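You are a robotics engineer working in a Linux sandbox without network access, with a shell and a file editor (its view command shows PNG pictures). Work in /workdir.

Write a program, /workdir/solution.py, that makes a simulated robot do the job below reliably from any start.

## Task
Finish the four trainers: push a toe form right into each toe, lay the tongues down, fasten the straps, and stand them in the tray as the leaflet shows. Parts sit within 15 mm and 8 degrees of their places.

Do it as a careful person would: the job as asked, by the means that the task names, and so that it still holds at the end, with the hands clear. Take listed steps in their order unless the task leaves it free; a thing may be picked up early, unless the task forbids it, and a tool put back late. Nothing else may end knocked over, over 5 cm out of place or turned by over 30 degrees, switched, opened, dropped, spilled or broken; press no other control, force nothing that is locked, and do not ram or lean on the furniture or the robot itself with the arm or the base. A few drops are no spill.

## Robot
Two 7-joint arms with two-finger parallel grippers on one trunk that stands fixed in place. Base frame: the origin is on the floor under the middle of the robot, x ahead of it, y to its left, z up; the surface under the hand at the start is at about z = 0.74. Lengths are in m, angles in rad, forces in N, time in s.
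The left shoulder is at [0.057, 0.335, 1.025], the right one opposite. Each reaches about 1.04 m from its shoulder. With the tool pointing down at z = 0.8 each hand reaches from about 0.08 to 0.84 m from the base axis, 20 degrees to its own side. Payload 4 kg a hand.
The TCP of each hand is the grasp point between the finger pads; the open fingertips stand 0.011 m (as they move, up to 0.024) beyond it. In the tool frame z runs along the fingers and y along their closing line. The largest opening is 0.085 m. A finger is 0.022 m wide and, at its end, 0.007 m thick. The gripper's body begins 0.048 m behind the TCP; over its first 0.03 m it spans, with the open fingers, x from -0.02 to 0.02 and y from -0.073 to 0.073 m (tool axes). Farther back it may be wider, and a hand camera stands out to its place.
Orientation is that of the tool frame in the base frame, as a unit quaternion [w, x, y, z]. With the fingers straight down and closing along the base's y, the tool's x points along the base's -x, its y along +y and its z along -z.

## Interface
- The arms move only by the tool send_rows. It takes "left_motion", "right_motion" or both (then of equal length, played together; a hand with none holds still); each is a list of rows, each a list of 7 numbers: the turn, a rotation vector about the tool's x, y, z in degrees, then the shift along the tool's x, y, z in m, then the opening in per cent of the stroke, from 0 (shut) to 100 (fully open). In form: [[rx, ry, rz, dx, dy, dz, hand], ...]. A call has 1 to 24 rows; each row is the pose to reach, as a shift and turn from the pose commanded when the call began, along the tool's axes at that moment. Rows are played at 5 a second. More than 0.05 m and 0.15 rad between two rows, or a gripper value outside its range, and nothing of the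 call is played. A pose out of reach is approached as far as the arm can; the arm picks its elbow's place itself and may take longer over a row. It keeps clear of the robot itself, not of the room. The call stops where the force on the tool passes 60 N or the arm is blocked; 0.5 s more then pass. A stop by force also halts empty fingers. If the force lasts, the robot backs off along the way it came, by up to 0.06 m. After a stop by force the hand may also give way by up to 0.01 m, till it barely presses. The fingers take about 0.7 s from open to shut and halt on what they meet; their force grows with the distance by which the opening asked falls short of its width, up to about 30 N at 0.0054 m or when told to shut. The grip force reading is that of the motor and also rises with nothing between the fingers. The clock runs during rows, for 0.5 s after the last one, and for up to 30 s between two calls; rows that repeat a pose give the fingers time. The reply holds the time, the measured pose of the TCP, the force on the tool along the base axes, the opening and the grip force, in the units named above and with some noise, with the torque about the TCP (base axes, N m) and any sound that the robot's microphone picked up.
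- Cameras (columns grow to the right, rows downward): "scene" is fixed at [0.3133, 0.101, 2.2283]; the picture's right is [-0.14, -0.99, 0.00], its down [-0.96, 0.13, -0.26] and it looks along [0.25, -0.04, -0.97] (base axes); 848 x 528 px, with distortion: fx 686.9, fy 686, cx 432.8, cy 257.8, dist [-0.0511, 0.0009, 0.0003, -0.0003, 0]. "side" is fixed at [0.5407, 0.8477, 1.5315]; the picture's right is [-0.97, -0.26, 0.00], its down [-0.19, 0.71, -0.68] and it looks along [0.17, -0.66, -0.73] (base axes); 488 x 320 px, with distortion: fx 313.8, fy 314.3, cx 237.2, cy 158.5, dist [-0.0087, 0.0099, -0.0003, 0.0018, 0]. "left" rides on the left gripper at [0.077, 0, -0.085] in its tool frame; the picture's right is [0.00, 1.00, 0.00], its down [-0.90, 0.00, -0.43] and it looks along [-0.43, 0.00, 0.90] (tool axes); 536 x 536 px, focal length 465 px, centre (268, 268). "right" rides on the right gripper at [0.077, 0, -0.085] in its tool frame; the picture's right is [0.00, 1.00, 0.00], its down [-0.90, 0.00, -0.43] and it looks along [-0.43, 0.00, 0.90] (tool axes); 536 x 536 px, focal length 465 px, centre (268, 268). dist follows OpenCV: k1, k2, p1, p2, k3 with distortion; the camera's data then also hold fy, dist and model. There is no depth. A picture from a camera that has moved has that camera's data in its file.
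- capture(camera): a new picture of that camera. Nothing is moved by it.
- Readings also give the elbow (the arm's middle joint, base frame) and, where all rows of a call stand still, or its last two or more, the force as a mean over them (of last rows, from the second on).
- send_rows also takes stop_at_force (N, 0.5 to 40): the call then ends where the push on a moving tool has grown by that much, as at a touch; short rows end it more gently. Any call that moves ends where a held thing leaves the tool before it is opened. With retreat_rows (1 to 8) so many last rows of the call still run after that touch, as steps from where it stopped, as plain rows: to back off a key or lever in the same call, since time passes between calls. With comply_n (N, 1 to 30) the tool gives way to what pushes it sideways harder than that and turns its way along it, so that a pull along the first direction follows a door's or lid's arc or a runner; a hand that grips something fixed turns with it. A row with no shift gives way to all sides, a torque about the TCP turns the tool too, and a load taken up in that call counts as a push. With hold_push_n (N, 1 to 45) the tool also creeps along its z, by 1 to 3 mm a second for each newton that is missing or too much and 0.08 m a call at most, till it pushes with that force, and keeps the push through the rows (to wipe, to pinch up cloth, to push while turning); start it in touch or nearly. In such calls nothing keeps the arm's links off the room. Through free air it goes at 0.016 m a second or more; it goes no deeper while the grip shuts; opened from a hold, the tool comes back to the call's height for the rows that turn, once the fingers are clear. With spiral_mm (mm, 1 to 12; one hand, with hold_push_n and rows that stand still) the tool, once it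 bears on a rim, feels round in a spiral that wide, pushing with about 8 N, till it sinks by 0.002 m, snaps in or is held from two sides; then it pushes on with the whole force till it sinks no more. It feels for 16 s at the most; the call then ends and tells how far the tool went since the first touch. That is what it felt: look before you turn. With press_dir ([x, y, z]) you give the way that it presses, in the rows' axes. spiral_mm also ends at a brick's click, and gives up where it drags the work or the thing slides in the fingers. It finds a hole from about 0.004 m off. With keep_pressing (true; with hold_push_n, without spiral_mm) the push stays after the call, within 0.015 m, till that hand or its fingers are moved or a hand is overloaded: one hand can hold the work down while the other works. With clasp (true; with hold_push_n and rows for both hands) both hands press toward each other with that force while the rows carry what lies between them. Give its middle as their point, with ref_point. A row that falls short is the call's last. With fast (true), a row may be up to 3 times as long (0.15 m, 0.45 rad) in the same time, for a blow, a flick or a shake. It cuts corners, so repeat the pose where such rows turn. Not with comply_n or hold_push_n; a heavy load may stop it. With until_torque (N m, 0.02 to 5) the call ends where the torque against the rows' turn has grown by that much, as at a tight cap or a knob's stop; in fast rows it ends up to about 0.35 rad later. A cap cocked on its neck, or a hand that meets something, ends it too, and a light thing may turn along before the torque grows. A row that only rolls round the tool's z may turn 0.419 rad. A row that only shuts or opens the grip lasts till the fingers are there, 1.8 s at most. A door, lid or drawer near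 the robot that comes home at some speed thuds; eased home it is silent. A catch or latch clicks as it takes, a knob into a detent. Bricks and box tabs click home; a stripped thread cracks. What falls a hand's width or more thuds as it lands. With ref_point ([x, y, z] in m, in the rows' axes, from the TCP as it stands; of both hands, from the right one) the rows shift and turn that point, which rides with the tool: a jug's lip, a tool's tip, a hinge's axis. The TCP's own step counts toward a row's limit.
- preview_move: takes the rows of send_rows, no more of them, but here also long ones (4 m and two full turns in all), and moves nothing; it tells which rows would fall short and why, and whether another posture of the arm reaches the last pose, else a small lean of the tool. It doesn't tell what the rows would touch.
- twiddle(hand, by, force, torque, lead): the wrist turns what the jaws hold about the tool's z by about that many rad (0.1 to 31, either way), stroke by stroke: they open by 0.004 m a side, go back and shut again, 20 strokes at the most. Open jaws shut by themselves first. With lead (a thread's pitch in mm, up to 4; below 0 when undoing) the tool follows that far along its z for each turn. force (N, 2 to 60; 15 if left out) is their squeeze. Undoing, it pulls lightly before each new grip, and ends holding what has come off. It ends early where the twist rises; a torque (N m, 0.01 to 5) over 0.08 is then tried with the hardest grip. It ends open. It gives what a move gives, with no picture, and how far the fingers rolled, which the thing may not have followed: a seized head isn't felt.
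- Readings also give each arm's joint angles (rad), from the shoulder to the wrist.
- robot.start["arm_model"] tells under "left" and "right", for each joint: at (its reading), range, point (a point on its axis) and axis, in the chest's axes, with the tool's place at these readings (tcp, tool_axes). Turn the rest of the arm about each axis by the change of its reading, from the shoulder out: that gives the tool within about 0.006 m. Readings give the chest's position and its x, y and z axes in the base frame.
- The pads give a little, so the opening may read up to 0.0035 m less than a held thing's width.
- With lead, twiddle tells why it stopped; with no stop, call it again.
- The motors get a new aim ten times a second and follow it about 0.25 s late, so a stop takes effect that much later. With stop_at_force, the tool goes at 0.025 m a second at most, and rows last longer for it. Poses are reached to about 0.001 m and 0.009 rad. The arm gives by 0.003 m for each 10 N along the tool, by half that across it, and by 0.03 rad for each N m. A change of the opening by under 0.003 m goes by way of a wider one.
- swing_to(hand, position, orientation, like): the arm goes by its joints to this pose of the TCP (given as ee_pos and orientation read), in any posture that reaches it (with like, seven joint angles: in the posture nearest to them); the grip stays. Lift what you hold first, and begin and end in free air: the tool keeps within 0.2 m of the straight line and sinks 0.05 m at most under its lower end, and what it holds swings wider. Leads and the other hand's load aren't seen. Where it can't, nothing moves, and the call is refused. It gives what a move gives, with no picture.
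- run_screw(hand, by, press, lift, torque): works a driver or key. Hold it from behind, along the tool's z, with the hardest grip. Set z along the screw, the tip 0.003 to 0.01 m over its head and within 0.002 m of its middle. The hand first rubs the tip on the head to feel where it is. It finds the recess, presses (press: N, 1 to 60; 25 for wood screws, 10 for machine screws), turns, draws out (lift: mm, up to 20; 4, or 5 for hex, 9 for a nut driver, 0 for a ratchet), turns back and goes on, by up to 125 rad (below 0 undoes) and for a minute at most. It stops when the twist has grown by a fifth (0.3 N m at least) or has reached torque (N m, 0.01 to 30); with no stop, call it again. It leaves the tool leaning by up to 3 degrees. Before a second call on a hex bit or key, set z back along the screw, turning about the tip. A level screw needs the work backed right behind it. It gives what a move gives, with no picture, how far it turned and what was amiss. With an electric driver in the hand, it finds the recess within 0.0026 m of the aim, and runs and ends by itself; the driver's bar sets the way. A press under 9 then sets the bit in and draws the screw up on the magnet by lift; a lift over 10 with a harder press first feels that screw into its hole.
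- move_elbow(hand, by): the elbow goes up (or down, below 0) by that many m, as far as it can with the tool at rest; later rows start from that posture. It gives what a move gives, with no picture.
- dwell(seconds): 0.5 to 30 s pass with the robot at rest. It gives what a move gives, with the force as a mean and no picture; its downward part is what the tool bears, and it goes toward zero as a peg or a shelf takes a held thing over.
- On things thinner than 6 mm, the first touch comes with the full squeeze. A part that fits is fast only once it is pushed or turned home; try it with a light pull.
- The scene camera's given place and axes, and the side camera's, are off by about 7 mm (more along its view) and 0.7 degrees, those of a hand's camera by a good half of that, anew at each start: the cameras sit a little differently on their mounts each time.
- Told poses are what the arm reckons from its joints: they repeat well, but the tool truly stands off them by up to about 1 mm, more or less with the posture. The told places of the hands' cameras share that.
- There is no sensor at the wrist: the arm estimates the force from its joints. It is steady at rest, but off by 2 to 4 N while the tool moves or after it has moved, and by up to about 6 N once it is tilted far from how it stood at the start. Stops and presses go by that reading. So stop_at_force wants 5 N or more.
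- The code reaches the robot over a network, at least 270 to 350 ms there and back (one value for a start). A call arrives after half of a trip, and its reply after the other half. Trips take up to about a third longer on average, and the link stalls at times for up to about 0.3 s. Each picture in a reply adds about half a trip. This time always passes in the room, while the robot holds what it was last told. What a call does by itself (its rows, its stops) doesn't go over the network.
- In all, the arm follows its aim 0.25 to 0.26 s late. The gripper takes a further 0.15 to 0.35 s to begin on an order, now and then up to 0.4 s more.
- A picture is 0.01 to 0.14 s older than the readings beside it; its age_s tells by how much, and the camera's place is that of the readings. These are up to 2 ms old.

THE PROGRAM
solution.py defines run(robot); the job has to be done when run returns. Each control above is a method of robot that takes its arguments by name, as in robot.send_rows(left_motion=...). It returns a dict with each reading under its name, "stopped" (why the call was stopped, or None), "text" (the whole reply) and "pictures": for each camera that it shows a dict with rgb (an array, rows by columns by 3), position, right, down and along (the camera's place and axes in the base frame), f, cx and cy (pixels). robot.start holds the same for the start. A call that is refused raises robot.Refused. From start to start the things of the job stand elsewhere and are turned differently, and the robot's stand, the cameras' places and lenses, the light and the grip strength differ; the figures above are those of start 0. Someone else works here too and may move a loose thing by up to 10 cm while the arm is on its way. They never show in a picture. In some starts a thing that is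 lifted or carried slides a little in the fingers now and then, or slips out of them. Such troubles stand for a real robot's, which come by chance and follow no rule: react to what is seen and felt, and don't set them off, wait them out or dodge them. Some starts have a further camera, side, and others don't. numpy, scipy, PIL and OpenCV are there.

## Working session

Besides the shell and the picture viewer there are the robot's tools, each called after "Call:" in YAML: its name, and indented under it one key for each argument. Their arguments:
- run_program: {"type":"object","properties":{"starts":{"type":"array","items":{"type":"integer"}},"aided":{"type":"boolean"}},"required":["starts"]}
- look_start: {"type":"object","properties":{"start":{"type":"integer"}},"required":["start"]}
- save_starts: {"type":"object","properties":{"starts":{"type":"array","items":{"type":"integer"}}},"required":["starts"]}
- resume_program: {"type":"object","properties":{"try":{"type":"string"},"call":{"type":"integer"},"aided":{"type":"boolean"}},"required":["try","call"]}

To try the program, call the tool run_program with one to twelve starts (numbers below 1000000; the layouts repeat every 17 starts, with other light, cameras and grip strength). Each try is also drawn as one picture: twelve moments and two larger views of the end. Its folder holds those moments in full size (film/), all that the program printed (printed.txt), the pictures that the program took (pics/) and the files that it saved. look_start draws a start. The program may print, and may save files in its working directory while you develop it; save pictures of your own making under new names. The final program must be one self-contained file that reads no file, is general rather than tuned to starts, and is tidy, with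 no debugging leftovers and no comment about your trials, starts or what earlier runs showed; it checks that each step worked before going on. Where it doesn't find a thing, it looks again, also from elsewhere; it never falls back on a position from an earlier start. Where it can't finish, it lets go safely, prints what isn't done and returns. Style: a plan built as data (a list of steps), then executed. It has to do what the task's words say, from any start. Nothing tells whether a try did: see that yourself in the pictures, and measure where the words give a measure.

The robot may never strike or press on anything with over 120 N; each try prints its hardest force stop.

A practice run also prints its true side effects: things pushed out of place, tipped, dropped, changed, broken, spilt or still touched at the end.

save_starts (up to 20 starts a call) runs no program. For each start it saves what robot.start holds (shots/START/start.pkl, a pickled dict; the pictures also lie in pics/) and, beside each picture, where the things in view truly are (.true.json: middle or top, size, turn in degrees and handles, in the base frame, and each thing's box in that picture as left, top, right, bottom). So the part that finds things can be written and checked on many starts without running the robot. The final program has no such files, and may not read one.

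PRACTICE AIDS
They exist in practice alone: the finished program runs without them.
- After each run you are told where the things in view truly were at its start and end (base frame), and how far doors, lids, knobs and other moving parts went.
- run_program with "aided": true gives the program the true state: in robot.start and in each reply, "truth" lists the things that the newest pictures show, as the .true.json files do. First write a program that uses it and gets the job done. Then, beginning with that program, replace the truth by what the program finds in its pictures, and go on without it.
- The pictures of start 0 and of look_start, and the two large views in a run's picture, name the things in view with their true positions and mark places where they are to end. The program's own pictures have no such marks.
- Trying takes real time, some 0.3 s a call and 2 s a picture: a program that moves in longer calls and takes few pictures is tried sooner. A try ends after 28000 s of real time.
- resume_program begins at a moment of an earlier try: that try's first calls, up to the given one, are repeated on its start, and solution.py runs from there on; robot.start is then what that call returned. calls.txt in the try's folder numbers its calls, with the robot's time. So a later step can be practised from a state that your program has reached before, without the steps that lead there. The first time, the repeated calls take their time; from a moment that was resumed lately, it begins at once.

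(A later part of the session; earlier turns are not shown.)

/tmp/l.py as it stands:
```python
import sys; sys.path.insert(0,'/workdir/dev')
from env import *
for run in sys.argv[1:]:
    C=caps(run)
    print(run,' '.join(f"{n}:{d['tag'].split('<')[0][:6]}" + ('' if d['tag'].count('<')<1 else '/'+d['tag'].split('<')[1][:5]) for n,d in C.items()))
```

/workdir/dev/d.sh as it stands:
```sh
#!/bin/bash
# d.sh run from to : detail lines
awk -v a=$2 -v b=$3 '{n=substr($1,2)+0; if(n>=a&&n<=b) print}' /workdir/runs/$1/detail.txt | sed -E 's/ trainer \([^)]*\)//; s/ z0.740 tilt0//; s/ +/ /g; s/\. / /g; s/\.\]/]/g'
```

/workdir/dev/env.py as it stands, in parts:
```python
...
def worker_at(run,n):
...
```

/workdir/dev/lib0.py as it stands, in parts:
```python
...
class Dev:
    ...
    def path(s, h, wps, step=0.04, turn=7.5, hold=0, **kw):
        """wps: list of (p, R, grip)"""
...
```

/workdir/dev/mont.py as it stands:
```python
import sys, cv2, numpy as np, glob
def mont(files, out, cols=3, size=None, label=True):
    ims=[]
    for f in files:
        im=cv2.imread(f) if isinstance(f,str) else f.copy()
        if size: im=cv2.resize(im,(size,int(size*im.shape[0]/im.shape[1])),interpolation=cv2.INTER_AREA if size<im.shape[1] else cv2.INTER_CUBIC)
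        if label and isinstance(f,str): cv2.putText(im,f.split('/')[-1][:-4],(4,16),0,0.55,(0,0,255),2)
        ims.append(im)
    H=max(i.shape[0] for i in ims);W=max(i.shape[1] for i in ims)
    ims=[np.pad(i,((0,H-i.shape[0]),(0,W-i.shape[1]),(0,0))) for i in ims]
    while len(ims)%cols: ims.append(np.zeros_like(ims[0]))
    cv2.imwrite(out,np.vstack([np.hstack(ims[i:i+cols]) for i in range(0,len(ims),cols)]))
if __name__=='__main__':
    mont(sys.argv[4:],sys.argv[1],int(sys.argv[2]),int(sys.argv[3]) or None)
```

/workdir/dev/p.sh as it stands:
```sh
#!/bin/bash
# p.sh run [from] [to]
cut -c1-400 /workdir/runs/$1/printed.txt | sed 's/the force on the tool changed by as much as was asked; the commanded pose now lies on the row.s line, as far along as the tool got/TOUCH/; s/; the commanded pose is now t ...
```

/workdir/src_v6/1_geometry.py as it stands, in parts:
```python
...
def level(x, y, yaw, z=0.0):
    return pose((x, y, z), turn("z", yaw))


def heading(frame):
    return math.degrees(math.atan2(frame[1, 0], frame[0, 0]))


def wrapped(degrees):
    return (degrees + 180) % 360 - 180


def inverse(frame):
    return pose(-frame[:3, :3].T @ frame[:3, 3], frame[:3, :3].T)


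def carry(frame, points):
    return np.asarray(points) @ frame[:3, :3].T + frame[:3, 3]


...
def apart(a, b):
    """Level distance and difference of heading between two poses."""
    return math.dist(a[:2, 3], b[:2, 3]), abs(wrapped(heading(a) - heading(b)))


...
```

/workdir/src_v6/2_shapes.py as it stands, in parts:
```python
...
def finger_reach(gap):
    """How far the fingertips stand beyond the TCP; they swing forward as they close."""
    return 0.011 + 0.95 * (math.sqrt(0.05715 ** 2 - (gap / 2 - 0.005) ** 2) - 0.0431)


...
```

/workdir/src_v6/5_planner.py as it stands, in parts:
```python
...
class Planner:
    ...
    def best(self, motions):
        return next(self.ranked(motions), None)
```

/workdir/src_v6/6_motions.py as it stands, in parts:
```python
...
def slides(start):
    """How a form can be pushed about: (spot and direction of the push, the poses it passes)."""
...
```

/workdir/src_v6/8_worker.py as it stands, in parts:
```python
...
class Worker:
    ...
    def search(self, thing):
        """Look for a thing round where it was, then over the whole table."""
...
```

```bash
cd /workdir && dev/d.sh 031_start102 52 68 | cut -c1-230; echo; dev/d.sh 031_start125 84 100 | cut -c1-230; echo;  dev/d.sh 031_start129 78 92 | cut -c1-230
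```

```text
#52 t198 carry_form:1617 l [ 0.592 -0.089 0.784] g48.1 F[0.2, 2.7, 1.7]
#53 t204 carry_form:1620 l [0.653 0.503 1.002] g47.6 F[1.2, 0.4, 1.1] inhand [ 1 0 -1] dtilt -0 dyaw -2
#54 t205 carry_form:1620 l [0.658 0.54 0.927] g47.6 F[0.4, 0.7, -0.1] inhand [ 1 1 -1] dtilt 0 dyaw -1 | blue right err(1.5,0.9,-0.2) T/S [60.0, 86.0]
#56 t208 insert_form:1636 l [0.659 0.539 0.885] g47.6 F[0.5, 0.6, 0.7] inhand [ 1 -0 -1] dtilt -0 dyaw -1 | blue right err(1.5,0.9,-0.2) T/S [60.0, 86.0]
#57 t212 insert_form:1637 l [0.668 0.539 0.855] g47.1 F[1.1, 1.2, -0.7] inhand [ 2 0 -0] dtilt 26 dyaw -0 | blue right err(1.5,-0.1,0.8) T/S [62.6, 86.1] form [-15 -0 98] t72 y1
#58 t214 work_fork:1760 l [0.668 0.539 0.855] g60.7 F[0.8, 1.0, -0.3] | blue right err(1.5,-0.1,0.8) T/S [62.6, 86.1] form [-15 -0 98] t72 y1
#59 t217 work_fork:1761 l [0.626 0.541 0.879] g60.7 F[1.8, 0.7, -1.0] | blue right err(1.5,-0.1,0.8) T/S [62.6, 86.1] form [-15 -0 98] t72 y1
#60 t219 work_fork:1760 l [0.626 0.541 0.879] g49.2 F[1.6, 0.7, -1.0] | blue right err(1.5,-0.1,0.8) T/S [62.6, 86.1] form [-15 -0 98] t72 y1
#61 t220 work_fork:1760 l [0.627 0.541 0.879] g49.2 F[1.7, 0.7, -0.9] | blue right err(1.5,-0.1,0.8) T/S [62.6, 86.1] form [-15 -0 98] t72 y1
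#62 t223 work_fork:1761 l [0.634 0.541 0.865] g49.2 F[-0.2, -0.1, 1.0] | blue right err(1.5,-0.1,0.8) T/S [62.6, 86.2] form [-8 0 83] t73 y1
#63 t225 work_fork:1760 l [0.634 0.541 0.864] g49.7 F[0.2, 0.2, 0.5] | blue right err(1.5,-0.1,0.8) T/S [62.6, 86.2] form [-8 -1 83] t73 y1
#64 t226 work_fork:1761 l [0.63 0.542 0.874] g48.1 F[1.7, 0.7, -0.4] | blue right err(1.5,-0.1,0.8) T/S [62.6, 86.2] form [-6 1 84] t72 y4
#65 t228 work_fork:1761 l [0.623 0.542 0.887] g48.1 F[0.1, 1.2, -1.7] | blue right err(1.5,-0.1,0.8) T/S [62.6, 86.2] form [-6 1 84] t72 y4
#66 t230 rise:1446 l [0.623 0.541 0.978] g48.1 F[1.3, 1.5, -0.5]
#67 t232 begin:1471 l [0.623 0.541 0.977] g85.1 F[0.9, 1.4, -0.3]
#68 t235 travel:1451 l [0.581 0.54 1.017] g85.1 F[1.4, 1.1, 0.2]

#84 t240 carry_form:1613 l [0.762 0.144 0.833] g64.3 F[-1.7, 0.1, 0.8]
#86 t244 carry_form:1615 l [0.762 0.144 0.783] g64.3 F[-0.2, -1.4, -0.4]
#87 t246 carry_form:1617 l [0.762 0.144 0.783] g47.5 F[-0.4, -2.2, 0.7]
#88 t252 carry_form:1620 l [0.672 0.514 0.927] g47.5 F[-0.3, -1.6, 1.0] inhand [ 1 0 -0] dtilt 0 dyaw 1 | blue right err(0.5,-0.6,0.1) T/S [60.0, 86.1]
#90 t255 insert_form:1636 l [0.674 0.513 0.884] g47.5 F[-2.9, -1.1, 0.8] inhand [ 1 1 -0] dtilt 0 dyaw 1 | blue right err(0.5,-0.6,0.1) T/S [60.0, 86.1]
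#91 t259 insert_form:1637 l [0.684 0.513 0.855] g47.3 F[-2.0, -0.6, -0.8] inhand [ 1 -0 -0] dtilt 18 dyaw -0 | blue right err(0.5,-0.6,0.1) T/S [61.9, 86.2] form [-16 -1 99] t64 y0
#92 t260 work_fork:1760 l [0.684 0.513 0.855] g60.7 F[-2.8, -0.7, -0.6] | blue right err(0.5,-0.6,0.1) T/S [61.9, 86.2] form [-16 -1 99] t64 y0
#93 t264 work_fork:1761 l [0.641 0.514 0.879] g60.7 F[-2.1, -2.4, -0.6] | blue right err(0.5,-0.6,0.1) T/S [61.9, 86.2] form [-16 -1 99] t64 y0
#94 t266 work_fork:1760 l [0.641 0.513 0.879] g47.5 F[-1.6, -3.1, -1.0] | blue right err(0.5,-0.6,0.1) T/S [61.9, 86.2] form [-16 -1 99] t64 y0
#95 t267 work_fork:1760 l [0.641 0.513 0.879] g47.5 F[-1.8, -2.7, -1.2] | blue right err(0.5,-0.6,0.1) T/S [61.9, 86.2] form [-16 -1 99] t64 y0
#96 t270 work_fork:1761 l [0.648 0.513 0.858] g47.5 F[-1.2, -1.1, 0.1] | blue right err(-7.5,-1.6,0.1) T/S [61.9, 86.3] form [-13 -1 81] t58 y0
#97 t272 work_fork:1760 l [0.646 0.513 0.857] g48.0 F[-1.0, -2.0, 0.2] | blue right err(-5.5,-0.6,0.1) T/S [61.9, 86.3] form [-1 -1 76] t47 y0
#98 t274 work_fork:1761 l [0.635 0.514 0.887] g48.0 F[-1.7, -0.6, -1.7] | blue right err(-5.5,-0.6,0.1) T/S [61.9, 86.3] form [-1 -1 76] t47 y0
#99 t276 rise:1446 l [0.635 0.513 0.977] g48.0 F[-1.0, -2.1, 0.3]
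#100 t278 begin:1471 l [0.635 0.513 0.977] g84.7 F[-1.7, -2.3, 0.4]

#79 t237 carry_form:1615 l [0.655 0.027 0.783] g64.0 F[0.4, 0.6, -0.2]
#80 t239 carry_form:1617 l [0.655 0.027 0.783] g47.7 F[0.1, 0.6, -0.1]
#81 t245 carry_form:1620 l [0.658 0.537 0.966] g47.7 F[-1.3, -0.5, 0.9] inhand [ 0 0 -0] dtilt 0 dyaw 0
#82 t246 carry_form:1620 l [0.662 0.538 0.928] g47.7 F[1.7, 0.5, 0.2] inhand [ 0 0 -0] dtilt 0 dyaw 0 | blue right err(0.3,-0.0,-0.0) T/S [60.0, 86.2]
#84 t249 insert_form:1636 l [0.663 0.54 0.884] g47.7 F[0.9, -0.4, 1.2] inhand [-0 0 0] dtilt 0 dyaw -0 | blue right err(0.3,-0.0,-0.0) T/S [60.0, 86.2]
#85 t253 insert_form:1637 l [0.669 0.546 0.855] g47.7 F[2.2, -0.5, -1.1] inhand [ 1 0 -0] dtilt 5 dyaw -0 | blue right err(1.3,-0.0,-0.0) T/S [62.3, 86.3] form [-16 -1 99] t51 y0
#86 t255 work_fork:1760 l [0.669 0.546 0.855] g60.8 F[1.8, -0.6, -0.8] | blue right err(1.3,-0.0,-0.0) T/S [62.3, 86.3] form [-16 -1 99] t51 y0
#87 t258 work_fork:1761 l [0.639 0.517 0.879] g60.8 F[1.1, 1.0, -0.4] | blue right err(1.3,-0.0,-0.0) T/S [62.3, 86.3] form [-16 -1 99] t51 y0
#88 t261 work_fork:1760 l [0.639 0.517 0.878] g43.2 F[1.3, 0.5, 0.0] | blue right err(1.3,-0.0,-0.0) T/S [62.3, 86.3] form [-15 -1 99] t51 y-1
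#89 t262 work_fork:1760 l [0.639 0.517 0.878] g43.2 F[1.2, 0.7, -0.1] | blue right err(1.3,-0.0,-0.0) T/S [62.3, 86.3] form [-15 -1 99] t51 y-1
#90 t265 work_fork:1761 l [0.645 0.522 0.849] g43.2 F[-0.8, -1.4, 3.9] | blue right err(0.3,-0.0,-0.0) T/S [62.3, 86.4] form [-2 -1 76] t41 y-1
#91 t267 work_fork:1760 l [0.644 0.523 0.848] g48.0 F[0.2, -0.2, 3.1] | blue right err(0.3,-0.0,-0.0) T/S [62.2, 86.4] form [-13 -1 58] t19 y0
#92 t270 work_fork:1761 l [0.636 0.515 0.888] g48.3 F[0.7, -1.3, -1.4] | blue right err(0.3,-0.0,-0.0) T/S [62.2, 86.4] form [-13 -1 58] t20 y0
```

```bash
cd /workdir && free -m | head -2; for r in 028 031; do for d in runs/${r}_start*; do echo -n "$d: "; grep -E "(put_form_in|insert_form).*inhand.*form \[" $d/detail.txt | sed -E 's/.* g([0-9.]+) .*dtilt (-?[0-9]+).*/\2/' | tr '\n' ' '; echo; done; done; echo; dev/p.sh 031_start129 | sed -n '/^#291/,/^#366/p'; dev/d.sh 031_start129 338 342 | cut -c1-200
```

```text
               total        used        free      shared  buff/cache   available
Mem:            3984         350        3476          13         395        3633
runs/028_start102: 2 -3 -6 -10 -9 -17 0 2 
runs/028_start120: 1 2 3 
runs/028_start121: -25 1 
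runs/028_start123: 3 0 3 3 
runs/028_start124: 13 5 6 7 
runs/028_start125: 0 -6 -15 0 2 
runs/028_start126: 1 1 6 5 
runs/028_start127: 2 -16 2 1 
runs/031_start102: 26 16 19 18 
runs/031_start121: 
runs/031_start124: 7 8 5 7 
runs/031_start125: 18 13 13 9 
runs/031_start128: 19 12 15 15 
runs/031_start129: 5 7 5 
runs/031_start130: 
runs/031_start131: 
runs/031_start132: 3 3 6 13 
runs/031_start133: 4 2 3 3 
runs/031_start134: 7 10 10 
runs/031_start135: 

#291 t802 put_form_in green left
  #293 saw form (0.893,-0.191,94) err(0.2,-1.0,1.0)
#293 t807 nudge_form form  -> (0.879,-0.187,73)[right cost 0.6 at [ 0.937 -0.241  0.82 ] yaw 9 tilt 32 roll 0]
      #300 TRUE MOVE toe form2 [ 0.893 -0.19   0.76 ] -> [ 0.877 -0.197  0.76 ] yaw -3.0 tilt 0
  #305 saw form (0.877,-0.197,87) err(0.2,-0.1,-0.4)
#305 t836 nudge_form form  -> (0.863,-0.191,65)[right cost 1.4 at [ 0.903 -0.25   0.835] yaw 9 tilt 26 roll 0]
      #312 TRUE MOVE toe form2 [ 0.877 -0.197  0.76 ] -> [ 0.861 -0.191  0.76 ] yaw -17.0 tilt 0
  #317 saw form (0.861,-0.192,74) err(0.4,-0.6,0.6)
#317 t864 move_form form [right cost 6.0 at [ 0.861 -0.182  0.828] yaw 78 tilt 31 roll 8]
      INHAND #324 t889 carry_form:1620 r [0.774 0.037 0.808] g45.1 F[0.6, -0.2, -0.3] inhand [ -32. -238.  -31.] dtilt -0 dyaw 42
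toe form in the green left: the right hand has no proper hold
#324 t889 recover
#327 t896 search form
  #332 saw green left (0.699,-0.374,10) err(1.9,-0.2,0.3) T/S [60.0, 86.0] = None 0 0 0
#332 t907 put_form_in green left
  #334 saw form (0.862,-0.193,73) err(0.1,-0.7,-0.5)
#334 t912 move_form form [right cost 5.9 at [ 0.862 -0.183  0.828] yaw 77 tilt 31 roll 8]
   #341 row 3 (right hand): the held thing left the tool [-1.3, 0.7, -2.9]
      INHAND #341 t935 carry_form:1620 r [ 0.859 -0.184  0.786] g44.8 F[-1.3, 0.7, -2.9] inhand [ 1. -3. -8.] dtilt -1 dyaw -1
toe form in the green left: the right hand was stopped on its way
#341 t935 recover
      INHAND #342 t936 recover:1601 r [ 0.861 -0.184  0.793] g45.1 F[-1.0, -0.1, 0.2] inhand [  1.  -1. -15.] dtilt -0 dyaw -0
#344 t942 search form
  #349 saw green left (0.699,-0.375,10) err(1.9,-0.6,0.4) T/S [60.0, 86.0] = None 0 0 0
#349 t955 put_form_in green left
  #351 saw form (0.863,-0.193,72) err(0.3,0.1,-0.2)
#351 t960 move_form form [right cost 5.6 at [ 0.863 -0.183  0.828] yaw 76 tilt 31 roll 8]
   #358 row 3 (right hand): the held thing left the tool [-0.2, 1.5, 0.5]
      INHAND #358 t982 carry_form:1620 r [ 0.863 -0.182  0.792] g45.1 F[-0.2, 1.5, 0.5] inhand [ -1.  -1. -14.] dtilt -0 dyaw -1
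toe form in the green left: the right hand was stopped on its way
#358 t982 recover
#361 t990 search form
  #366 saw green left (0.699,-0.374,10) err(2.3,-0.1,0.2) T/S [60.0, 86.0] = None 0 0 0
#366 t1002 put_form_in green left
#339 t931 carry_form:1615 r [ 0.862 -0.184 0.777] g64.0 F[-0.9, -0.2, 0.7] | green right err(6.3,-0.6,-0.3) T/S [62.3, 86.9] form [51 1 43] t1 y0
#340 t933 carry_form:1617 r [ 0.862 -0.183 0.78 ] g46.1 F[-0.8, -0.4, 2.6] | green right err(6.3,-0.6,-0.3) T/S [62.3, 86.9] form [51 1 43] t1 y0
#341 t935 carry_form:1620 r [ 0.859 -0.184 0.786] g44.8 F[-1.3, 0.7, -2.9] inhand [ 1 -3 -8] dtilt -1 dyaw -1 | green right err(6.3,-0.6,-0.3) T/S [62.3, 86.9] form [51 1 43] t1 y0
#342 t936 recover:1601 r [ 0.861 -0.184 0.793] g45.1 F[-1.0, -0.1, 0.2] inhand [ 1 -1 -15] dtilt -0 dyaw -0 | green right err(6.3,-0.6,-0.3) T/S [62.3, 86.9] form [51 1 43] t1 y0
```

```bash
cd /workdir && dev/p.sh 031_start134 | sed -n '/^#235/,/^#294/p' | head -20; dev/d.sh 031_start134 255 262 | cut -c1-200; echo; dev/p.sh 031_start131 | sed -n '/^#30 /,/^#76/p'; dev/d.sh 031_start131 53 57| cut -c1-200; echo; dev/p.sh 031_start102 | sed -n '/^#175/,/^#192/p';  dev/p.sh 031_start124 | sed -n '/^#269/,/^#310/p'
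```

```text
#235 t680 put_form_in green left
  #237 saw form (0.900,-0.209,-36) err(-1.5,0.0,-0.6)
#237 t685 move_form form [right cost 3.4 at [ 0.892 -0.21   0.829] yaw -38 tilt 30 roll -4]
  #252 saw form (0.685,0.023,13) err(-1.6,1.0,-0.2) z0.745 tilt0
#252 t730 insert_form form green left [right cost 3.0 at [0.681 0.022 0.833] yaw 13 tilt 50 roll 0]
   #259 send_rows heard: thud, thud | stopped in row 19 (right hand): the held thing left the tool [-0.7, -2.4, -2.3]
      INHAND #259 t749 carry_form:1620 r [ 0.631 -0.292  1.002] g45.1 F[-0.7, -2.4, -2.3] inhand [225.  63. -60.] dtilt -46 dyaw -13
toe form in the green left: the right hand was stopped on its way
#259 t749 recover
      #260 TRUE MOVE toe form2 [ 0.304 -0.301  0.04 ] -> [ 0.441 -0.211  0.011] yaw 19.0 tilt 169
#261 t753 search form
toe form in the green left: the form is nowhere to be seen
#291 t821 recover
  #294 saw green left (0.637,-0.369,-0) err(-0.8,0.8,-0.2) T/S [60.0, 86.2] = None 0 0 0
#294 t830 put_form_in green left
#255 t738 carry_form:1613 r [0.682 0.022 0.832] g64.3 F[0.3, -3.2, -0.9]
#257 t742 carry_form:1615 r [0.682 0.022 0.783] g64.3 F[3.2, -1.3, -1.6]
#258 t745 carry_form:1617 r [0.682 0.022 0.783] g48.0 F[2.5, -1.8, -2.3]
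#259 t749 carry_form:1620 r [ 0.631 -0.292 1.002] g45.1 F[-0.7, -2.4, -2.3] inhand [225 63 -60] dtilt -46 dyaw -13
#260 t751 recover:1601 r [ 0.631 -0.29 1.003] g45.1 F[1.5, -2.2, -1.0] inhand [225 60 -63] dtilt -45 dyaw -13
#261 t753 let_go:1581 r [ 0.631 -0.29 1.003] g64.3 F[1.4, -2.3, -0.7]
#262 t755 begin:1471 r [ 0.631 -0.29 1.003] g85.2 F[1.5, -2.4, -1.3]

#30 t80 put_form_in blue right
  #32 saw form (0.894,0.481,-175) err(-0.5,0.3,-0.3)
#32 t84 move_form form [left cost 4.6 at [0.889 0.481 0.83 ] yaw 5 tilt 30 roll -0]
  #48 saw form (0.597,0.027,35) err(0.2,1.5,1.1) z0.745 tilt0
#48 t135 insert_form form blue right [left cost 4.5 at [0.594 0.025 0.833] yaw 35 tilt 50 roll 0]
   #55 send_rows heard: thud | stopped in row 13 (left hand): the held thing left the tool [0.1, 4.5, -0.8]
      INHAND #55 t154 carry_form:1620 l [0.606 0.16  1.002] g43.7 F[0.1, 4.5, -0.8] inhand [  55.   46. -223.] dtilt 154 dyaw 155
toe form in the blue right: the left hand was stopped on its way
#55 t154 recover
#57 t157 search form
  #62 saw blue right (0.655,0.544,9) err(0.3,0.6,0.3) T/S [60.0, 86.0] = None 0 0 0
#62 t171 put_form_in blue right
#64 t180 search form
#68 t190 search form
toe form in the blue right: lost sight of the form
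#72 t200 recover
#72 t200 search form
  #76 saw blue right (0.654,0.543,10) err(-0.6,-0.1,0.6) T/S [60.0, 86.0] = None 0 0 0
#76 t214 put_form_in blue right
#53 t148 carry_form:1615 l [0.594 0.025 0.782] g64.5 F[0.8, 2.4, 0.1]
#54 t150 carry_form:1617 l [0.594 0.025 0.783] g48.1 F[1.3, 2.5, -0.1]
#55 t154 carry_form:1620 l [0.606 0.16 1.002] g43.7 F[0.1, 4.5, -0.8] inhand [ 55 46 -223] dtilt 154 dyaw 155
#56 t155 recover:1601 l [0.604 0.155 1.001] g45.6 F[0.1, 1.6, -2.1] inhand [ 59 49 -222] dtilt 154 dyaw 155
#57 t157 let_go:1581 l [0.604 0.155 1.001] g64.5 F[0.3, 1.4, -2.2]

#175 t490 put_form_in green right
  #177 saw form (0.834,-0.154,88) err(-0.6,-0.5,-0.2)
#177 t495 move_form form [right cost 7.3 at [ 0.826 -0.157  0.828] yaw 92 tilt 31 roll 8]
   #184 row 3 (right hand): the held thing left the tool [-0.7, -0.9, -1.2]
      INHAND #184 t519 carry_form:1620 r [ 0.831 -0.156  0.797] g45.3 F[-0.7, -0.9, -1.2] inhand [  1.  -0. -19.] dtilt -0 dyaw -1
toe form in the green right: the right hand was stopped on its way
#184 t519 recover
#187 t527 search form
  #192 saw green right (0.665,-0.234,-0) err(0.1,-1.0,-0.1) T/S [60.0, 86.0] = None 0 0 0
#192 t541 put_form_in green right
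#269 t699 put_form_in green left
  #271 saw form (0.958,-0.179,98) err(-0.6,1.9,-1.1)
#271 t704 nudge_form form  -> (0.944,-0.176,76)[right cost 1.5 at [ 1.025 -0.228  0.817] yaw 10 tilt 54 roll 0]
      #278 TRUE MOVE toe form2 [ 0.959 -0.181  0.76 ] -> [ 0.935 -0.194  0.76 ] yaw -1.0 tilt 0
  #283 saw form (0.932,-0.194,90) err(-0.6,0.8,0.8)
#283 t734 nudge_form form  -> (0.910,-0.183,54)[right cost 1.5 at [ 0.958 -0.245  0.834] yaw 9 tilt 38 roll 0]
      #290 TRUE MOVE toe form2 [ 0.933 -0.195  0.76 ] -> [ 0.908 -0.185  0.76 ] yaw -31.0 tilt 0
  #295 saw form (0.907,-0.184,58) err(-0.9,1.1,0.3)
#295 t763 insert_form form green left [right cost 3.5 at [ 0.905 -0.187  0.828] yaw 58 tilt 50 roll 0]
   #302 row 7 (right hand): the held thing left the tool [-1.8, 2.1, -2.1]
      INHAND #302 t784 carry_form:1620 r [ 0.897 -0.186  0.939] g45.2 F[-1.8, 2.1, -2.1] inhand [   1.   -7. -161.] dtilt -0 dyaw -1
toe form in the green left: the right hand was stopped on its way
#302 t784 recover
#305 t789 search form
  #310 saw green left (0.697,-0.377,-20) err(0.1,0.4,-0.1) T/S [60.0, 86.0] = None 0 0 0
#310 t802 put_form_in green left
```

```bash
cd /workdir && dev/p.sh 031_start124 | grep -n "strap_strokes" | sed -n 4,6p; dev/p.sh 031_start124 | grep -A3 "green left strap_strokes" | head -12; n=$(dev/p.sh 031_start124 | grep "green left strap_strokes" | head -1 | sed -E 's/#([0-9]+).*/\1/'); dev/d.sh 031_start124 $n $((n+9)) | cut -c1-200; cat > /tmp/a.py <<E
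import sys; sys.path.insert(0,'/workdir/dev')
from env import *
for run,n in (('031_start124',$n),):
    W,B,d=worker_at(run,n); s=[s for s in B.shoes if str(s)=='green left trainer'][0]; s.tongue_down=True
    m=W.best(strap_strokes,s); print(m.cost)
    for l in m.legs:
        for g in l.goals:
            L=inverse(s.pose)@g; print(np.round(1000*carry(L,(0,0,finger_reach(0)))),np.round(L[:3,2],2))
E
python3 /tmp/a.py
```

```text
117:#450 t1158 stroke green left strap_strokes 9
120:#460 t1182 stroke green left strap_strokes 9
123:#470 t1206 stroke green left strap_strokes 9
#450 t1158 stroke green left strap_strokes 9
   #455 row 8 (right hand): TOUCH [-0.9, 1.6, 0.5]
  #460 saw green left (0.709,-0.381,-21) err(-0.2,0.9,0.1) T/S [-0.0, 87.3] form [50.  0. 43.] t1 y0 = 1.0 0.0 1 0
#460 t1182 stroke green left strap_strokes 9
   #465 row 8 (right hand): TOUCH [-0.3, 1.4, 0.3]
  #470 saw green left (0.709,-0.381,-21) err(0.3,0.7,0.1) T/S [-0.0, 87.6] form [50.  0. 43.] t1 y0 = 1.0 0.0 1 0
#470 t1206 stroke green left strap_strokes 9
   #475 row 8 (right hand): TOUCH [-0.2, 2.1, 0.9]
  #480 saw green left (0.709,-0.382,-20) err(0.0,0.1,0.6) T/S [-0.0, 87.6] form [50.  0. 43.] t1 y0 = 1.0 0.0 1 0
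#480 t1230 stroke green left strap_strokes 9
   #485 row 8 (right hand): TOUCH [-1.3, 0.5, -0.1]
  #490 saw green left (0.709,-0.382,-20) err(0.6,0.3,0.6) T/S [-0.0, 87.7] form [51.  0. 43.] t1 y0 = 1.0 0.0 1 0
#451 t1162 begin:1471 r [ 0.616 -0.37 1.017] g0.0 F[-0.1, 0.7, -1.8]
#452 t1166 travel:1451 r [ 0.684 -0.436 0.98 ] g0.0 F[0.0, 0.6, -1.9]
#453 t1168 stroke:1775 r [ 0.684 -0.455 0.955] g0.0 F[-0.3, 2.0, -1.8]
#455 t1171 stroke:1777 r [ 0.684 -0.456 0.933] g0.0 F[-0.9, 1.6, 0.5]
#456 t1173 rise:1446 r [ 0.684 -0.435 0.979] g0.0 F[-0.1, 1.7, -1.1]
#457 t1176 begin:1471 r [ 0.684 -0.436 0.979] g84.8 F[0.8, 2.0, -0.7]
#458 t1178 rise:1446 r [ 0.684 -0.412 0.992] g84.8 F[0.0, -0.1, -1.7]
#459 t1182 travel:1451 r [ 0.617 -0.37 1.018] g84.8 F[0.3, 2.3, -2.2]
1.734599406408081
[  5. -92. 195.] [ 0.09 -0.56 -0.83]
[  5. -92. 157.] [ 0.09 -0.56 -0.83]
[  5. -75. 148.] [ 0.09 -0.46 -0.89]
[  5. -55. 135.] [ 0.09 -0.29 -0.95]
[  5. -40. 122.] [ 0.09 -0.12 -0.99]
[  5. -28. 112.] [ 0.09  0.   -1.  ]
[  5. -20. 105.] [ 0.09  0.   -1.  ]
[  5. -18. 100.] [ 0.09  0.   -1.  ]
[  5. -18.  87.] [ 0.09  0.   -1.  ]
[  5. -18. 140.] [ 0.09  0.   -1.  ]
[  3. -12. 216.] [ 0.09  0.   -1.  ]
```

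```bash
cd /workdir && dev/p.sh 031_start128 | grep -B4 -A7 "move_shoe green left" | head -24; echo; dev/p.sh 031_start128 | sed -n '/^#207/,/^#398/p' | grep -A12 "form \[-11" | tail -12; echo; dev/p.sh 031_start125 | sed -n '/^#331/,/insert_form/p' | grep -v TRUE
```

```text
#684 t1850 stroke green left strap_strokes 9
  #695 saw green left (0.729,-0.375,-18) err(0.1,-0.5,0.3) T/S [-0.0, -0.0] form [51. -1. 43.] t1 y4 = 2.0 -3.0 1 1
  #697 saw green left (0.729,-0.375,-18) err(0.1,-0.5,0.3) T/S [-0.0, -0.0] form [51. -1. 43.] t1 y4 = 2.0 -3.0 1 1
  #700 saw tray (0.637,0.068,-0) err(-3.6,-0.6,-0.2)
#700 t1887 move_shoe green left None
green left in its bay: found no way to move the green left
#700 t1887 recover
  #703 saw green left (0.729,-0.375,-18) err(-0.1,-1.2,0.3) T/S [-0.0, -0.0] form [51. -1. 43.] t1 y4 = 2.0 -3.0 1 1
  #706 saw tray (0.637,0.067,-0) err(-3.6,-1.6,-0.2)
#706 t1904 move_shoe green left None
green left in its bay: found no way to move the green left
#706 t1904 recover
  #709 saw green left (0.729,-0.375,-18) err(-0.1,-1.4,0.3) T/S [-0.0, -0.0] form [51. -1. 43.] t1 y4 = 2.0 -3.0 1 1
  #712 saw tray (0.638,0.068,-0) err(-2.6,-0.6,-0.2)
#712 t1921 move_shoe green left None
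green left in its bay: found no way to move the green left
#712 t1921 recover
  #715 saw green left (0.729,-0.375,-17) err(0.5,-1.2,0.5) T/S [-0.0, -0.0] form [51. -1. 43.] t1 y4 = 2.0 -3.0 1 1
  #718 saw tray (0.638,0.068,-0) err(-2.6,-0.9,-0.1)
#718 t1938 move_shoe green left None
green left in its bay: found no way to move the green left
#718 t1938 recover
  #721 saw green left (0.729,-0.375,-18) err(-0.0,-1.0,-0.0) T/S [-0.0, -0.0] form [51. -1. 43.] t1 y4 = 2.0 -3.0 1 1
  #724 saw tray (0.638,0.069,-0) err(-2.6,-0.4,-0.1)

#298 t841 stroke green right form_pushes 12 Seat(shortfall=np.float64(52.0), skew=np.float64(-2.0), standing=False)
      #303 TRUE MOVE toe form2 [ 0.642 -0.215  0.797] -> [ 0.648 -0.215  0.796] yaw -88.0 tilt 17
      #304 TRUE MOVE toe form2 [ 0.648 -0.215  0.796] -> [ 0.697 -0.21   0.783] yaw -72.0 tilt 1
  #308 saw green right (0.656,-0.212,4) err(0.5,-0.3,-0.1) T/S [60.6, 86.5] form [41. -1. 43.] t1 y14 = 9.0 -8.0 0 0
#308 t866 stroke green right form_presses 9 Seat(shortfall=np.float64(9.0), skew=np.float64(-8.0), standing=False)
      #314 TRUE MOVE toe form2 [ 0.697 -0.21   0.783] -> [ 0.706 -0.21   0.783] yaw -73.0 tilt 1
  #320 saw green right (0.656,-0.212,4) err(0.5,-0.3,-0.4) T/S [60.6, 86.5] form [50. -1. 43.] t1 y13 = 1.0 -9.0 0 0
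#320 t901 stroke green right form_pushes 12 Seat(shortfall=np.float64(1.0), skew=np.float64(-9.0), standing=False)
      #326 TRUE MOVE toe form2 [ 0.706 -0.21   0.783] -> [ 0.717 -0.208  0.783] yaw -73.0 tilt 2
      #326 TRUE MOVE green right [ 0.656 -0.212  0.793] -> [ 0.664 -0.21   0.793] yaw -86.0 tilt 0
  #330 saw green right (0.665,-0.210,4) err(0.8,0.3,0.0) T/S [60.6, 86.6] form [53. -2. 43.] t2 y13 = -1.0 -9.0 0 0
#330 t927 stroke green right form_presses 9 Seat(shortfall=np.float64(-1.0), skew=np.float64(-9.0), standing=False)

#331 t858 put_form_in green left
  #333 saw form (0.968,-0.318,82) err(-1.1,-0.0,0.3)
#333 t863 nudge_form form  -> (0.942,-0.295,32)[right cost 1.9 at [ 0.986 -0.373  0.833] yaw 1 tilt 45 roll 0]
  #347 saw form (0.897,-0.295,76) err(-1.7,0.0,0.2)
#347 t895 nudge_form form  -> (0.946,-0.344,24)[right cost 2.0 at [ 0.854 -0.261  0.82 ] yaw 2 tilt 32 roll 0]
  #361 saw form (0.976,-0.339,72) err(-1.5,-0.5,-0.5)
#361 t926 nudge_form form  -> (0.954,-0.312,22)[right cost 2.0 at [ 0.984 -0.398  0.833] yaw -1 tilt 45 roll 0]
  #375 saw form (0.910,-0.300,65) err(-1.2,-0.4,-0.3)
#375 t958 nudge_form form  -> (0.944,-0.343,24)[right cost 1.6 at [ 0.873 -0.261  0.82 ] yaw 2 tilt 32 roll 0]
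  #387 saw form (0.963,-0.343,60) err(-1.3,-0.8,-0.5)
#387 t985 nudge_form form  -> (0.980,-0.401,2)[right cost 2.5 at [ 0.934 -0.292  0.819] yaw -1 tilt 45 roll 0]
  #399 saw form (0.981,-0.404,20) err(-0.6,-1.0,-0.1)
#399 t1014 nudge_form form  -> (0.980,-0.425,0)[right cost 2.5 at [ 0.989 -0.355  0.819] yaw -5 tilt 45 roll 0]
  #411 saw form (0.981,-0.425,4) err(-0.8,0.2,-1.5)
#411 t1042 nudge_form form  -> (1.011,-0.422,4)[right cost 1.1 at [ 0.894 -0.423  0.82 ] yaw -31 tilt 38 roll 0]
  #423 saw form (1.007,-0.423,1) err(-0.4,-0.1,-1.0)
#423 t1085 nudge_form form  -> (1.011,-0.409,-20)[right cost 5.0 at [ 0.942 -0.453  0.831] yaw -31 tilt 54 roll 0]
  #434 saw form (1.012,-0.410,-17) err(-0.8,-0.2,0.6)
#434 t1141 insert_form form green left [right cost 3.2 at [ 1.008 -0.409  0.828] yaw -17 tilt 50 roll 0]
```

```bash
cd /workdir && cat > dev/nudges.py <<'E'
import sys,re; sys.path.insert(0,'/workdir/dev')
from env import *
rows=[]
for d in sorted(sum((glob.glob(f'/workdir/runs/{r}_start*') for r in sys.argv[1:]),[])):
    L=[l.rstrip() for l in open(d+'/printed.txt') if l.strip(' .\n')]
    saw=lambda l:re.match(r'  #(\d+) saw form \(([-.\d]+),([-.\d]+),([-\d]+)\)',l)
    for i,l in enumerate(L):
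        m=re.search(r'nudge_form form  -> \(([-.\d]+),([-.\d]+),([-\d]+)\)\[\w+ cost (\S+) at \[(.*?)\] yaw (\S+) tilt (\d+)',l)
        if m:
            a=[saw(k) for k in L[:i] if saw(k)][-1]; b=([saw(k) for k in L[i:] if saw(k)]+[a])[0]
            A,Bb,P=(level(*map(float,g)) for g in (a.groups()[1:],b.groups()[1:],m.groups()[:3]))
            if apart(A,Bb)[0]>0.12: continue
            spot,trail=min(slides(A),key=lambda s:np.dot(apart(s[1][-1],P),(1000,1)))
            f=lambda T:'(%4.0f,%4.0f,%4.0f)'%(*(1000*(inverse(A)@T)[:2,3]),heading(inverse(A)@T))
            rows.append((round(spot[0,3]*1000),f"{d.split('start')[1]}{l.split()[0]:5s} spot {spot[:2,3]*1000} n{len(trail)-1} z{m.group(5).split()[2]} tilt {m.group(7)} relyaw {wrapped(float(m.group(6))-heading(A@spot)):5.0f} pred {f(P)} got {f(Bb)}"))
for r in sorted(rows): print(r[1])
E
python3 dev/nudges.py 031
```

```text
125#411  spot [-57.   0.] n3 z0.82 tilt 38 relyaw   -35 pred (  30,   1,   0) got (  26,   0,  -3)
132#290  spot [-57.   0.] n7 z0.834 tilt 14 relyaw   118 pred (  69,  -0,   0) got (  60,   9,  -6)
102#194  spot [-44.  18.] n7 z0.82 tilt 32 relyaw   -15 pred (  19, -28,  50) got (  21, -28,  42)
124#175  spot [-44.  18.] n9 z0.834 tilt 38 relyaw    25 pred (  29, -33,  64) got (  26, -79,  11)
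124#200  spot [-44.  18.] n9 z0.834 tilt 38 relyaw  -162 pred (  28, -33,  64) got (  28, -45,  53)
124#271  spot [-44. -18.] n3 z0.817 tilt 54 relyaw  -166 pred (   5,  13, -22) got ( -11,  28,  -8)
124#283  spot [-44. -18.] n5 z0.834 tilt 38 relyaw  -159 pred (  11,  22, -36) got (  10,  25, -32)
124#74   spot [-44. -18.] n5 z0.835 tilt 26 relyaw     9 pred (  11,  22, -36) got (  12,  23, -30)
125#138  spot [-44. -18.] n5 z0.834 tilt 20 relyaw     5 pred (  11,  22, -36) got (  11,  25, -30)
125#150  spot [-44. -18.] n3 z0.821 tilt 26 relyaw    34 pred (   5,  15, -21) got (   7,   8, -23)
125#333  spot [-44. -18.] n7 z0.833 tilt 45 relyaw  -159 pred (  19,  29, -50) got (  13,  74,  -6)
125#361  spot [-44. -18.] n7 z0.833 tilt 45 relyaw  -151 pred (  19,  29, -50) got (  17,  75,  -7)
125#423  spot [-44. -18.] n3 z0.831 tilt 54 relyaw  -110 pred (   4,  14, -21) got (   5,  13, -18)
125#54   spot [-44.  18.] n7 z0.834 tilt 38 relyaw  -155 pred (  19, -29,  50) got (  19, -39,  41)
128#151  spot [-44.  18.] n5 z0.82 tilt 20 relyaw   171 pred (  10, -22,  35) got (  10, -25,  29)
128#209  spot [-44.  18.] n7 z0.821 tilt 26 relyaw    -2 pred (  19, -29,  50) got (  21, -27,  42)
128#400  spot [-44.  18.] n5 z0.821 tilt 26 relyaw   -38 pred (  11, -22,  36) got (  12, -22,  29)
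129#120  spot [-44.  18.] n5 z0.82 tilt 32 relyaw   167 pred (  12, -23,  36) got (  -6, -38,   9)
129#143  spot [-44.  18.] n3 z0.821 tilt 26 relyaw   154 pred (   5, -14,  21) got (   1, -18,  15)
129#293  spot [-44. -18.] n3 z0.82 tilt 32 relyaw  -163 pred (   5,  14, -21) got (  -5,  16,  -7)
129#305  spot [-44. -18.] n3 z0.835 tilt 26 relyaw  -156 pred (   5,  14, -22) got (   4,  16, -13)
132#108  spot [-44. -18.] n7 z0.834 tilt 32 relyaw   -10 pred (  20,  28, -50) got (  22,  33, -45)
132#276  spot [-44.  18.] n7 z0.82 tilt 32 relyaw  -145 pred (  19, -29,  50) got (  10, -59,  20)
133#165  spot [-44.  18.] n9 z0.821 tilt 26 relyaw     7 pred (  28, -33,  64) got (  32, -32,  56)
133#277  spot [-44.  18.] n7 z0.82 tilt 20 relyaw   -26 pred (  20, -29,  50) got (  21, -26,  42)
133#91   spot [-44.  18.] n3 z0.82 tilt 38 relyaw   -47 pred (   5, -14,  21) got (   6, -14,  18)
124#86   spot [24. 24.] n3 z0.82 tilt 32 relyaw  -146 pred (  -5, -24, -17) got ( -12, -22, -14)
125#347  spot [24. 24.] n9 z0.82 tilt 32 relyaw    24 pred ( -36, -59, -52) got ( -24, -87,  -4)
125#375  spot [24. 24.] n7 z0.82 tilt 32 relyaw    35 pred ( -25, -49, -41) got ( -17, -66,  -5)
125#387  spot [34. 21.] n9 z0.819 tilt 45 relyaw    47 pred ( -42, -44, -58) got ( -44, -46, -40)
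125#399  spot [34. 21.] n3 z0.819 tilt 45 relyaw    83 pred (  -8, -19, -20) got (  -7, -20, -16)
129#132  spot [ 34. -21.] n5 z0.82 tilt 20 relyaw   -53 pred ( -18,  29,  33) got (  -5,  24,   5)
```

```bash
cd /workdir && cat dev/show.py dev/crop.py | head -40; python3 /tmp/l.py 031_start131 | awk '$1>=57 && $1<=145' | cut -c1-100 | head -50; dev/p.sh 031_start124 | grep -B4 "not where"; dev/p.sh 031_start125 | grep -B3 -A5 "not where"
```

```text
import sys; sys.path.insert(0,'/workdir/dev')
from env import *
# show.py cols size run:n,n,n run:n ...
ims=[]
for a in sys.argv[3:]:
    run,ns=a.split(':'); C=caps(run)
    for n in ns.split(','):
        im=cv2.imread(C[int(n)]['png']); cv2.putText(im,f'{run[4:]} #{n}',(5,20),0,0.7,(0,0,255),2); ims.append(cv2.resize(im,(int(sys.argv[2]),)*2,interpolation=cv2.INTER_AREA))
c=int(sys.argv[1]); ims+=[np.zeros_like(ims[0])]*(-len(ims)%c)
cv2.imwrite('/workdir/v/show.png',np.vstack([np.hstack(ims[i:i+c]) for i in range(0,len(ims),c)]))
import sys; sys.path.insert(0,'/workdir/dev')
from env import *
# crop.py cols run:n,n ... : the opening of the nearest shoe, rectified (toe up)
ims=[]
for a in sys.argv[2:]:
    run,ns=a.split(':'); C=caps(run)
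    for n in ns.split(','):
        d=C[int(n)]; P=pic_of(d); aimed=P.camera[:3,3]+P.camera[:3,2]*0.34
        th=min((globals()[k](**v) for k,v in d['things'] if k=='Shoe'),key=lambda t:math.dist(t.pose[:2,3],aimed[:2]))
        T=[t for t in d['truth'] if t['name']==str(th)]; TP=true_pose(T[0]) if T else fit(th,[(P,P.free)])[1].pose
        g=np.stack(np.meshgrid(np.arange(0.06,-0.115,-0.0006),np.arange(0.05,-0.05,-0.0006),0.0615,indexing='ij'),-1)[:,:,0]
        im=P.sample(rgb_of(d),carry(TP,g))[0][:,:,::-1].copy(); cv2.putText(im,f'{run[9:]} {n}',(3,14),0,0.5,(0,0,255),2); ims.append(im)
c=int(sys.argv[1]); ims+=[np.zeros_like(ims[0])]*(-len(ims)%c)
cv2.imwrite('/workdir/v/show.png',np.vstack([np.hstack(ims[i:i+c]) for i in range(0,len(ims),c)]))
#175 t467 nudge_form form  -> (0.912,-0.174,151)[right cost 3.5 at [ 0.836 -0.253  0.834] yaw 34 tilt 38 roll 0]
      #182 TRUE MOVE toe form2 [ 0.879 -0.202  0.76 ] -> [ 0.959 -0.181  0.76 ] yaw 9.0 tilt 0
  #189 saw form (0.958,-0.179,98) err(-0.9,1.8,-1.4)
#189 t502 nudge_form form  -> (0.943,-0.176,76)[right cost 1.7 at [ 0.988 -0.225  0.833] yaw 10 tilt 45 roll 0]
toe form in the green right: the form is not where it was
#249 t657 insert_form form green right [right cost 6.9 at [ 0.899 -0.191  0.829] yaw -11 tilt 45 roll 0]
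      #252 TRUE MOVE toe form2 [ 0.902 -0.191  0.76 ] -> [ 0.875 -0.24   0.76 ] yaw -105.0 tilt 0
      #253 TRUE MOVE toe form2 [ 0.875 -0.24   0.76 ] -> [ 0.87 -0.25  0.76] yaw -105.0 tilt 0
toe form in the green right: the form is not where it was
#253 t664 recover
  #257 saw green right (0.679,-0.200,-6) err(-0.1,0.6,-0.6) T/S [60.0, 86.0] = None 0 0 0
#257 t673 put_form_in green right
  #261 saw form (0.869,-0.250,-14) err(-0.9,-0.1,0.8)
#261 t682 move_form form [right cost -0.5 at [ 0.875 -0.252  0.83 ] yaw -14 tilt 20 roll 0]
```

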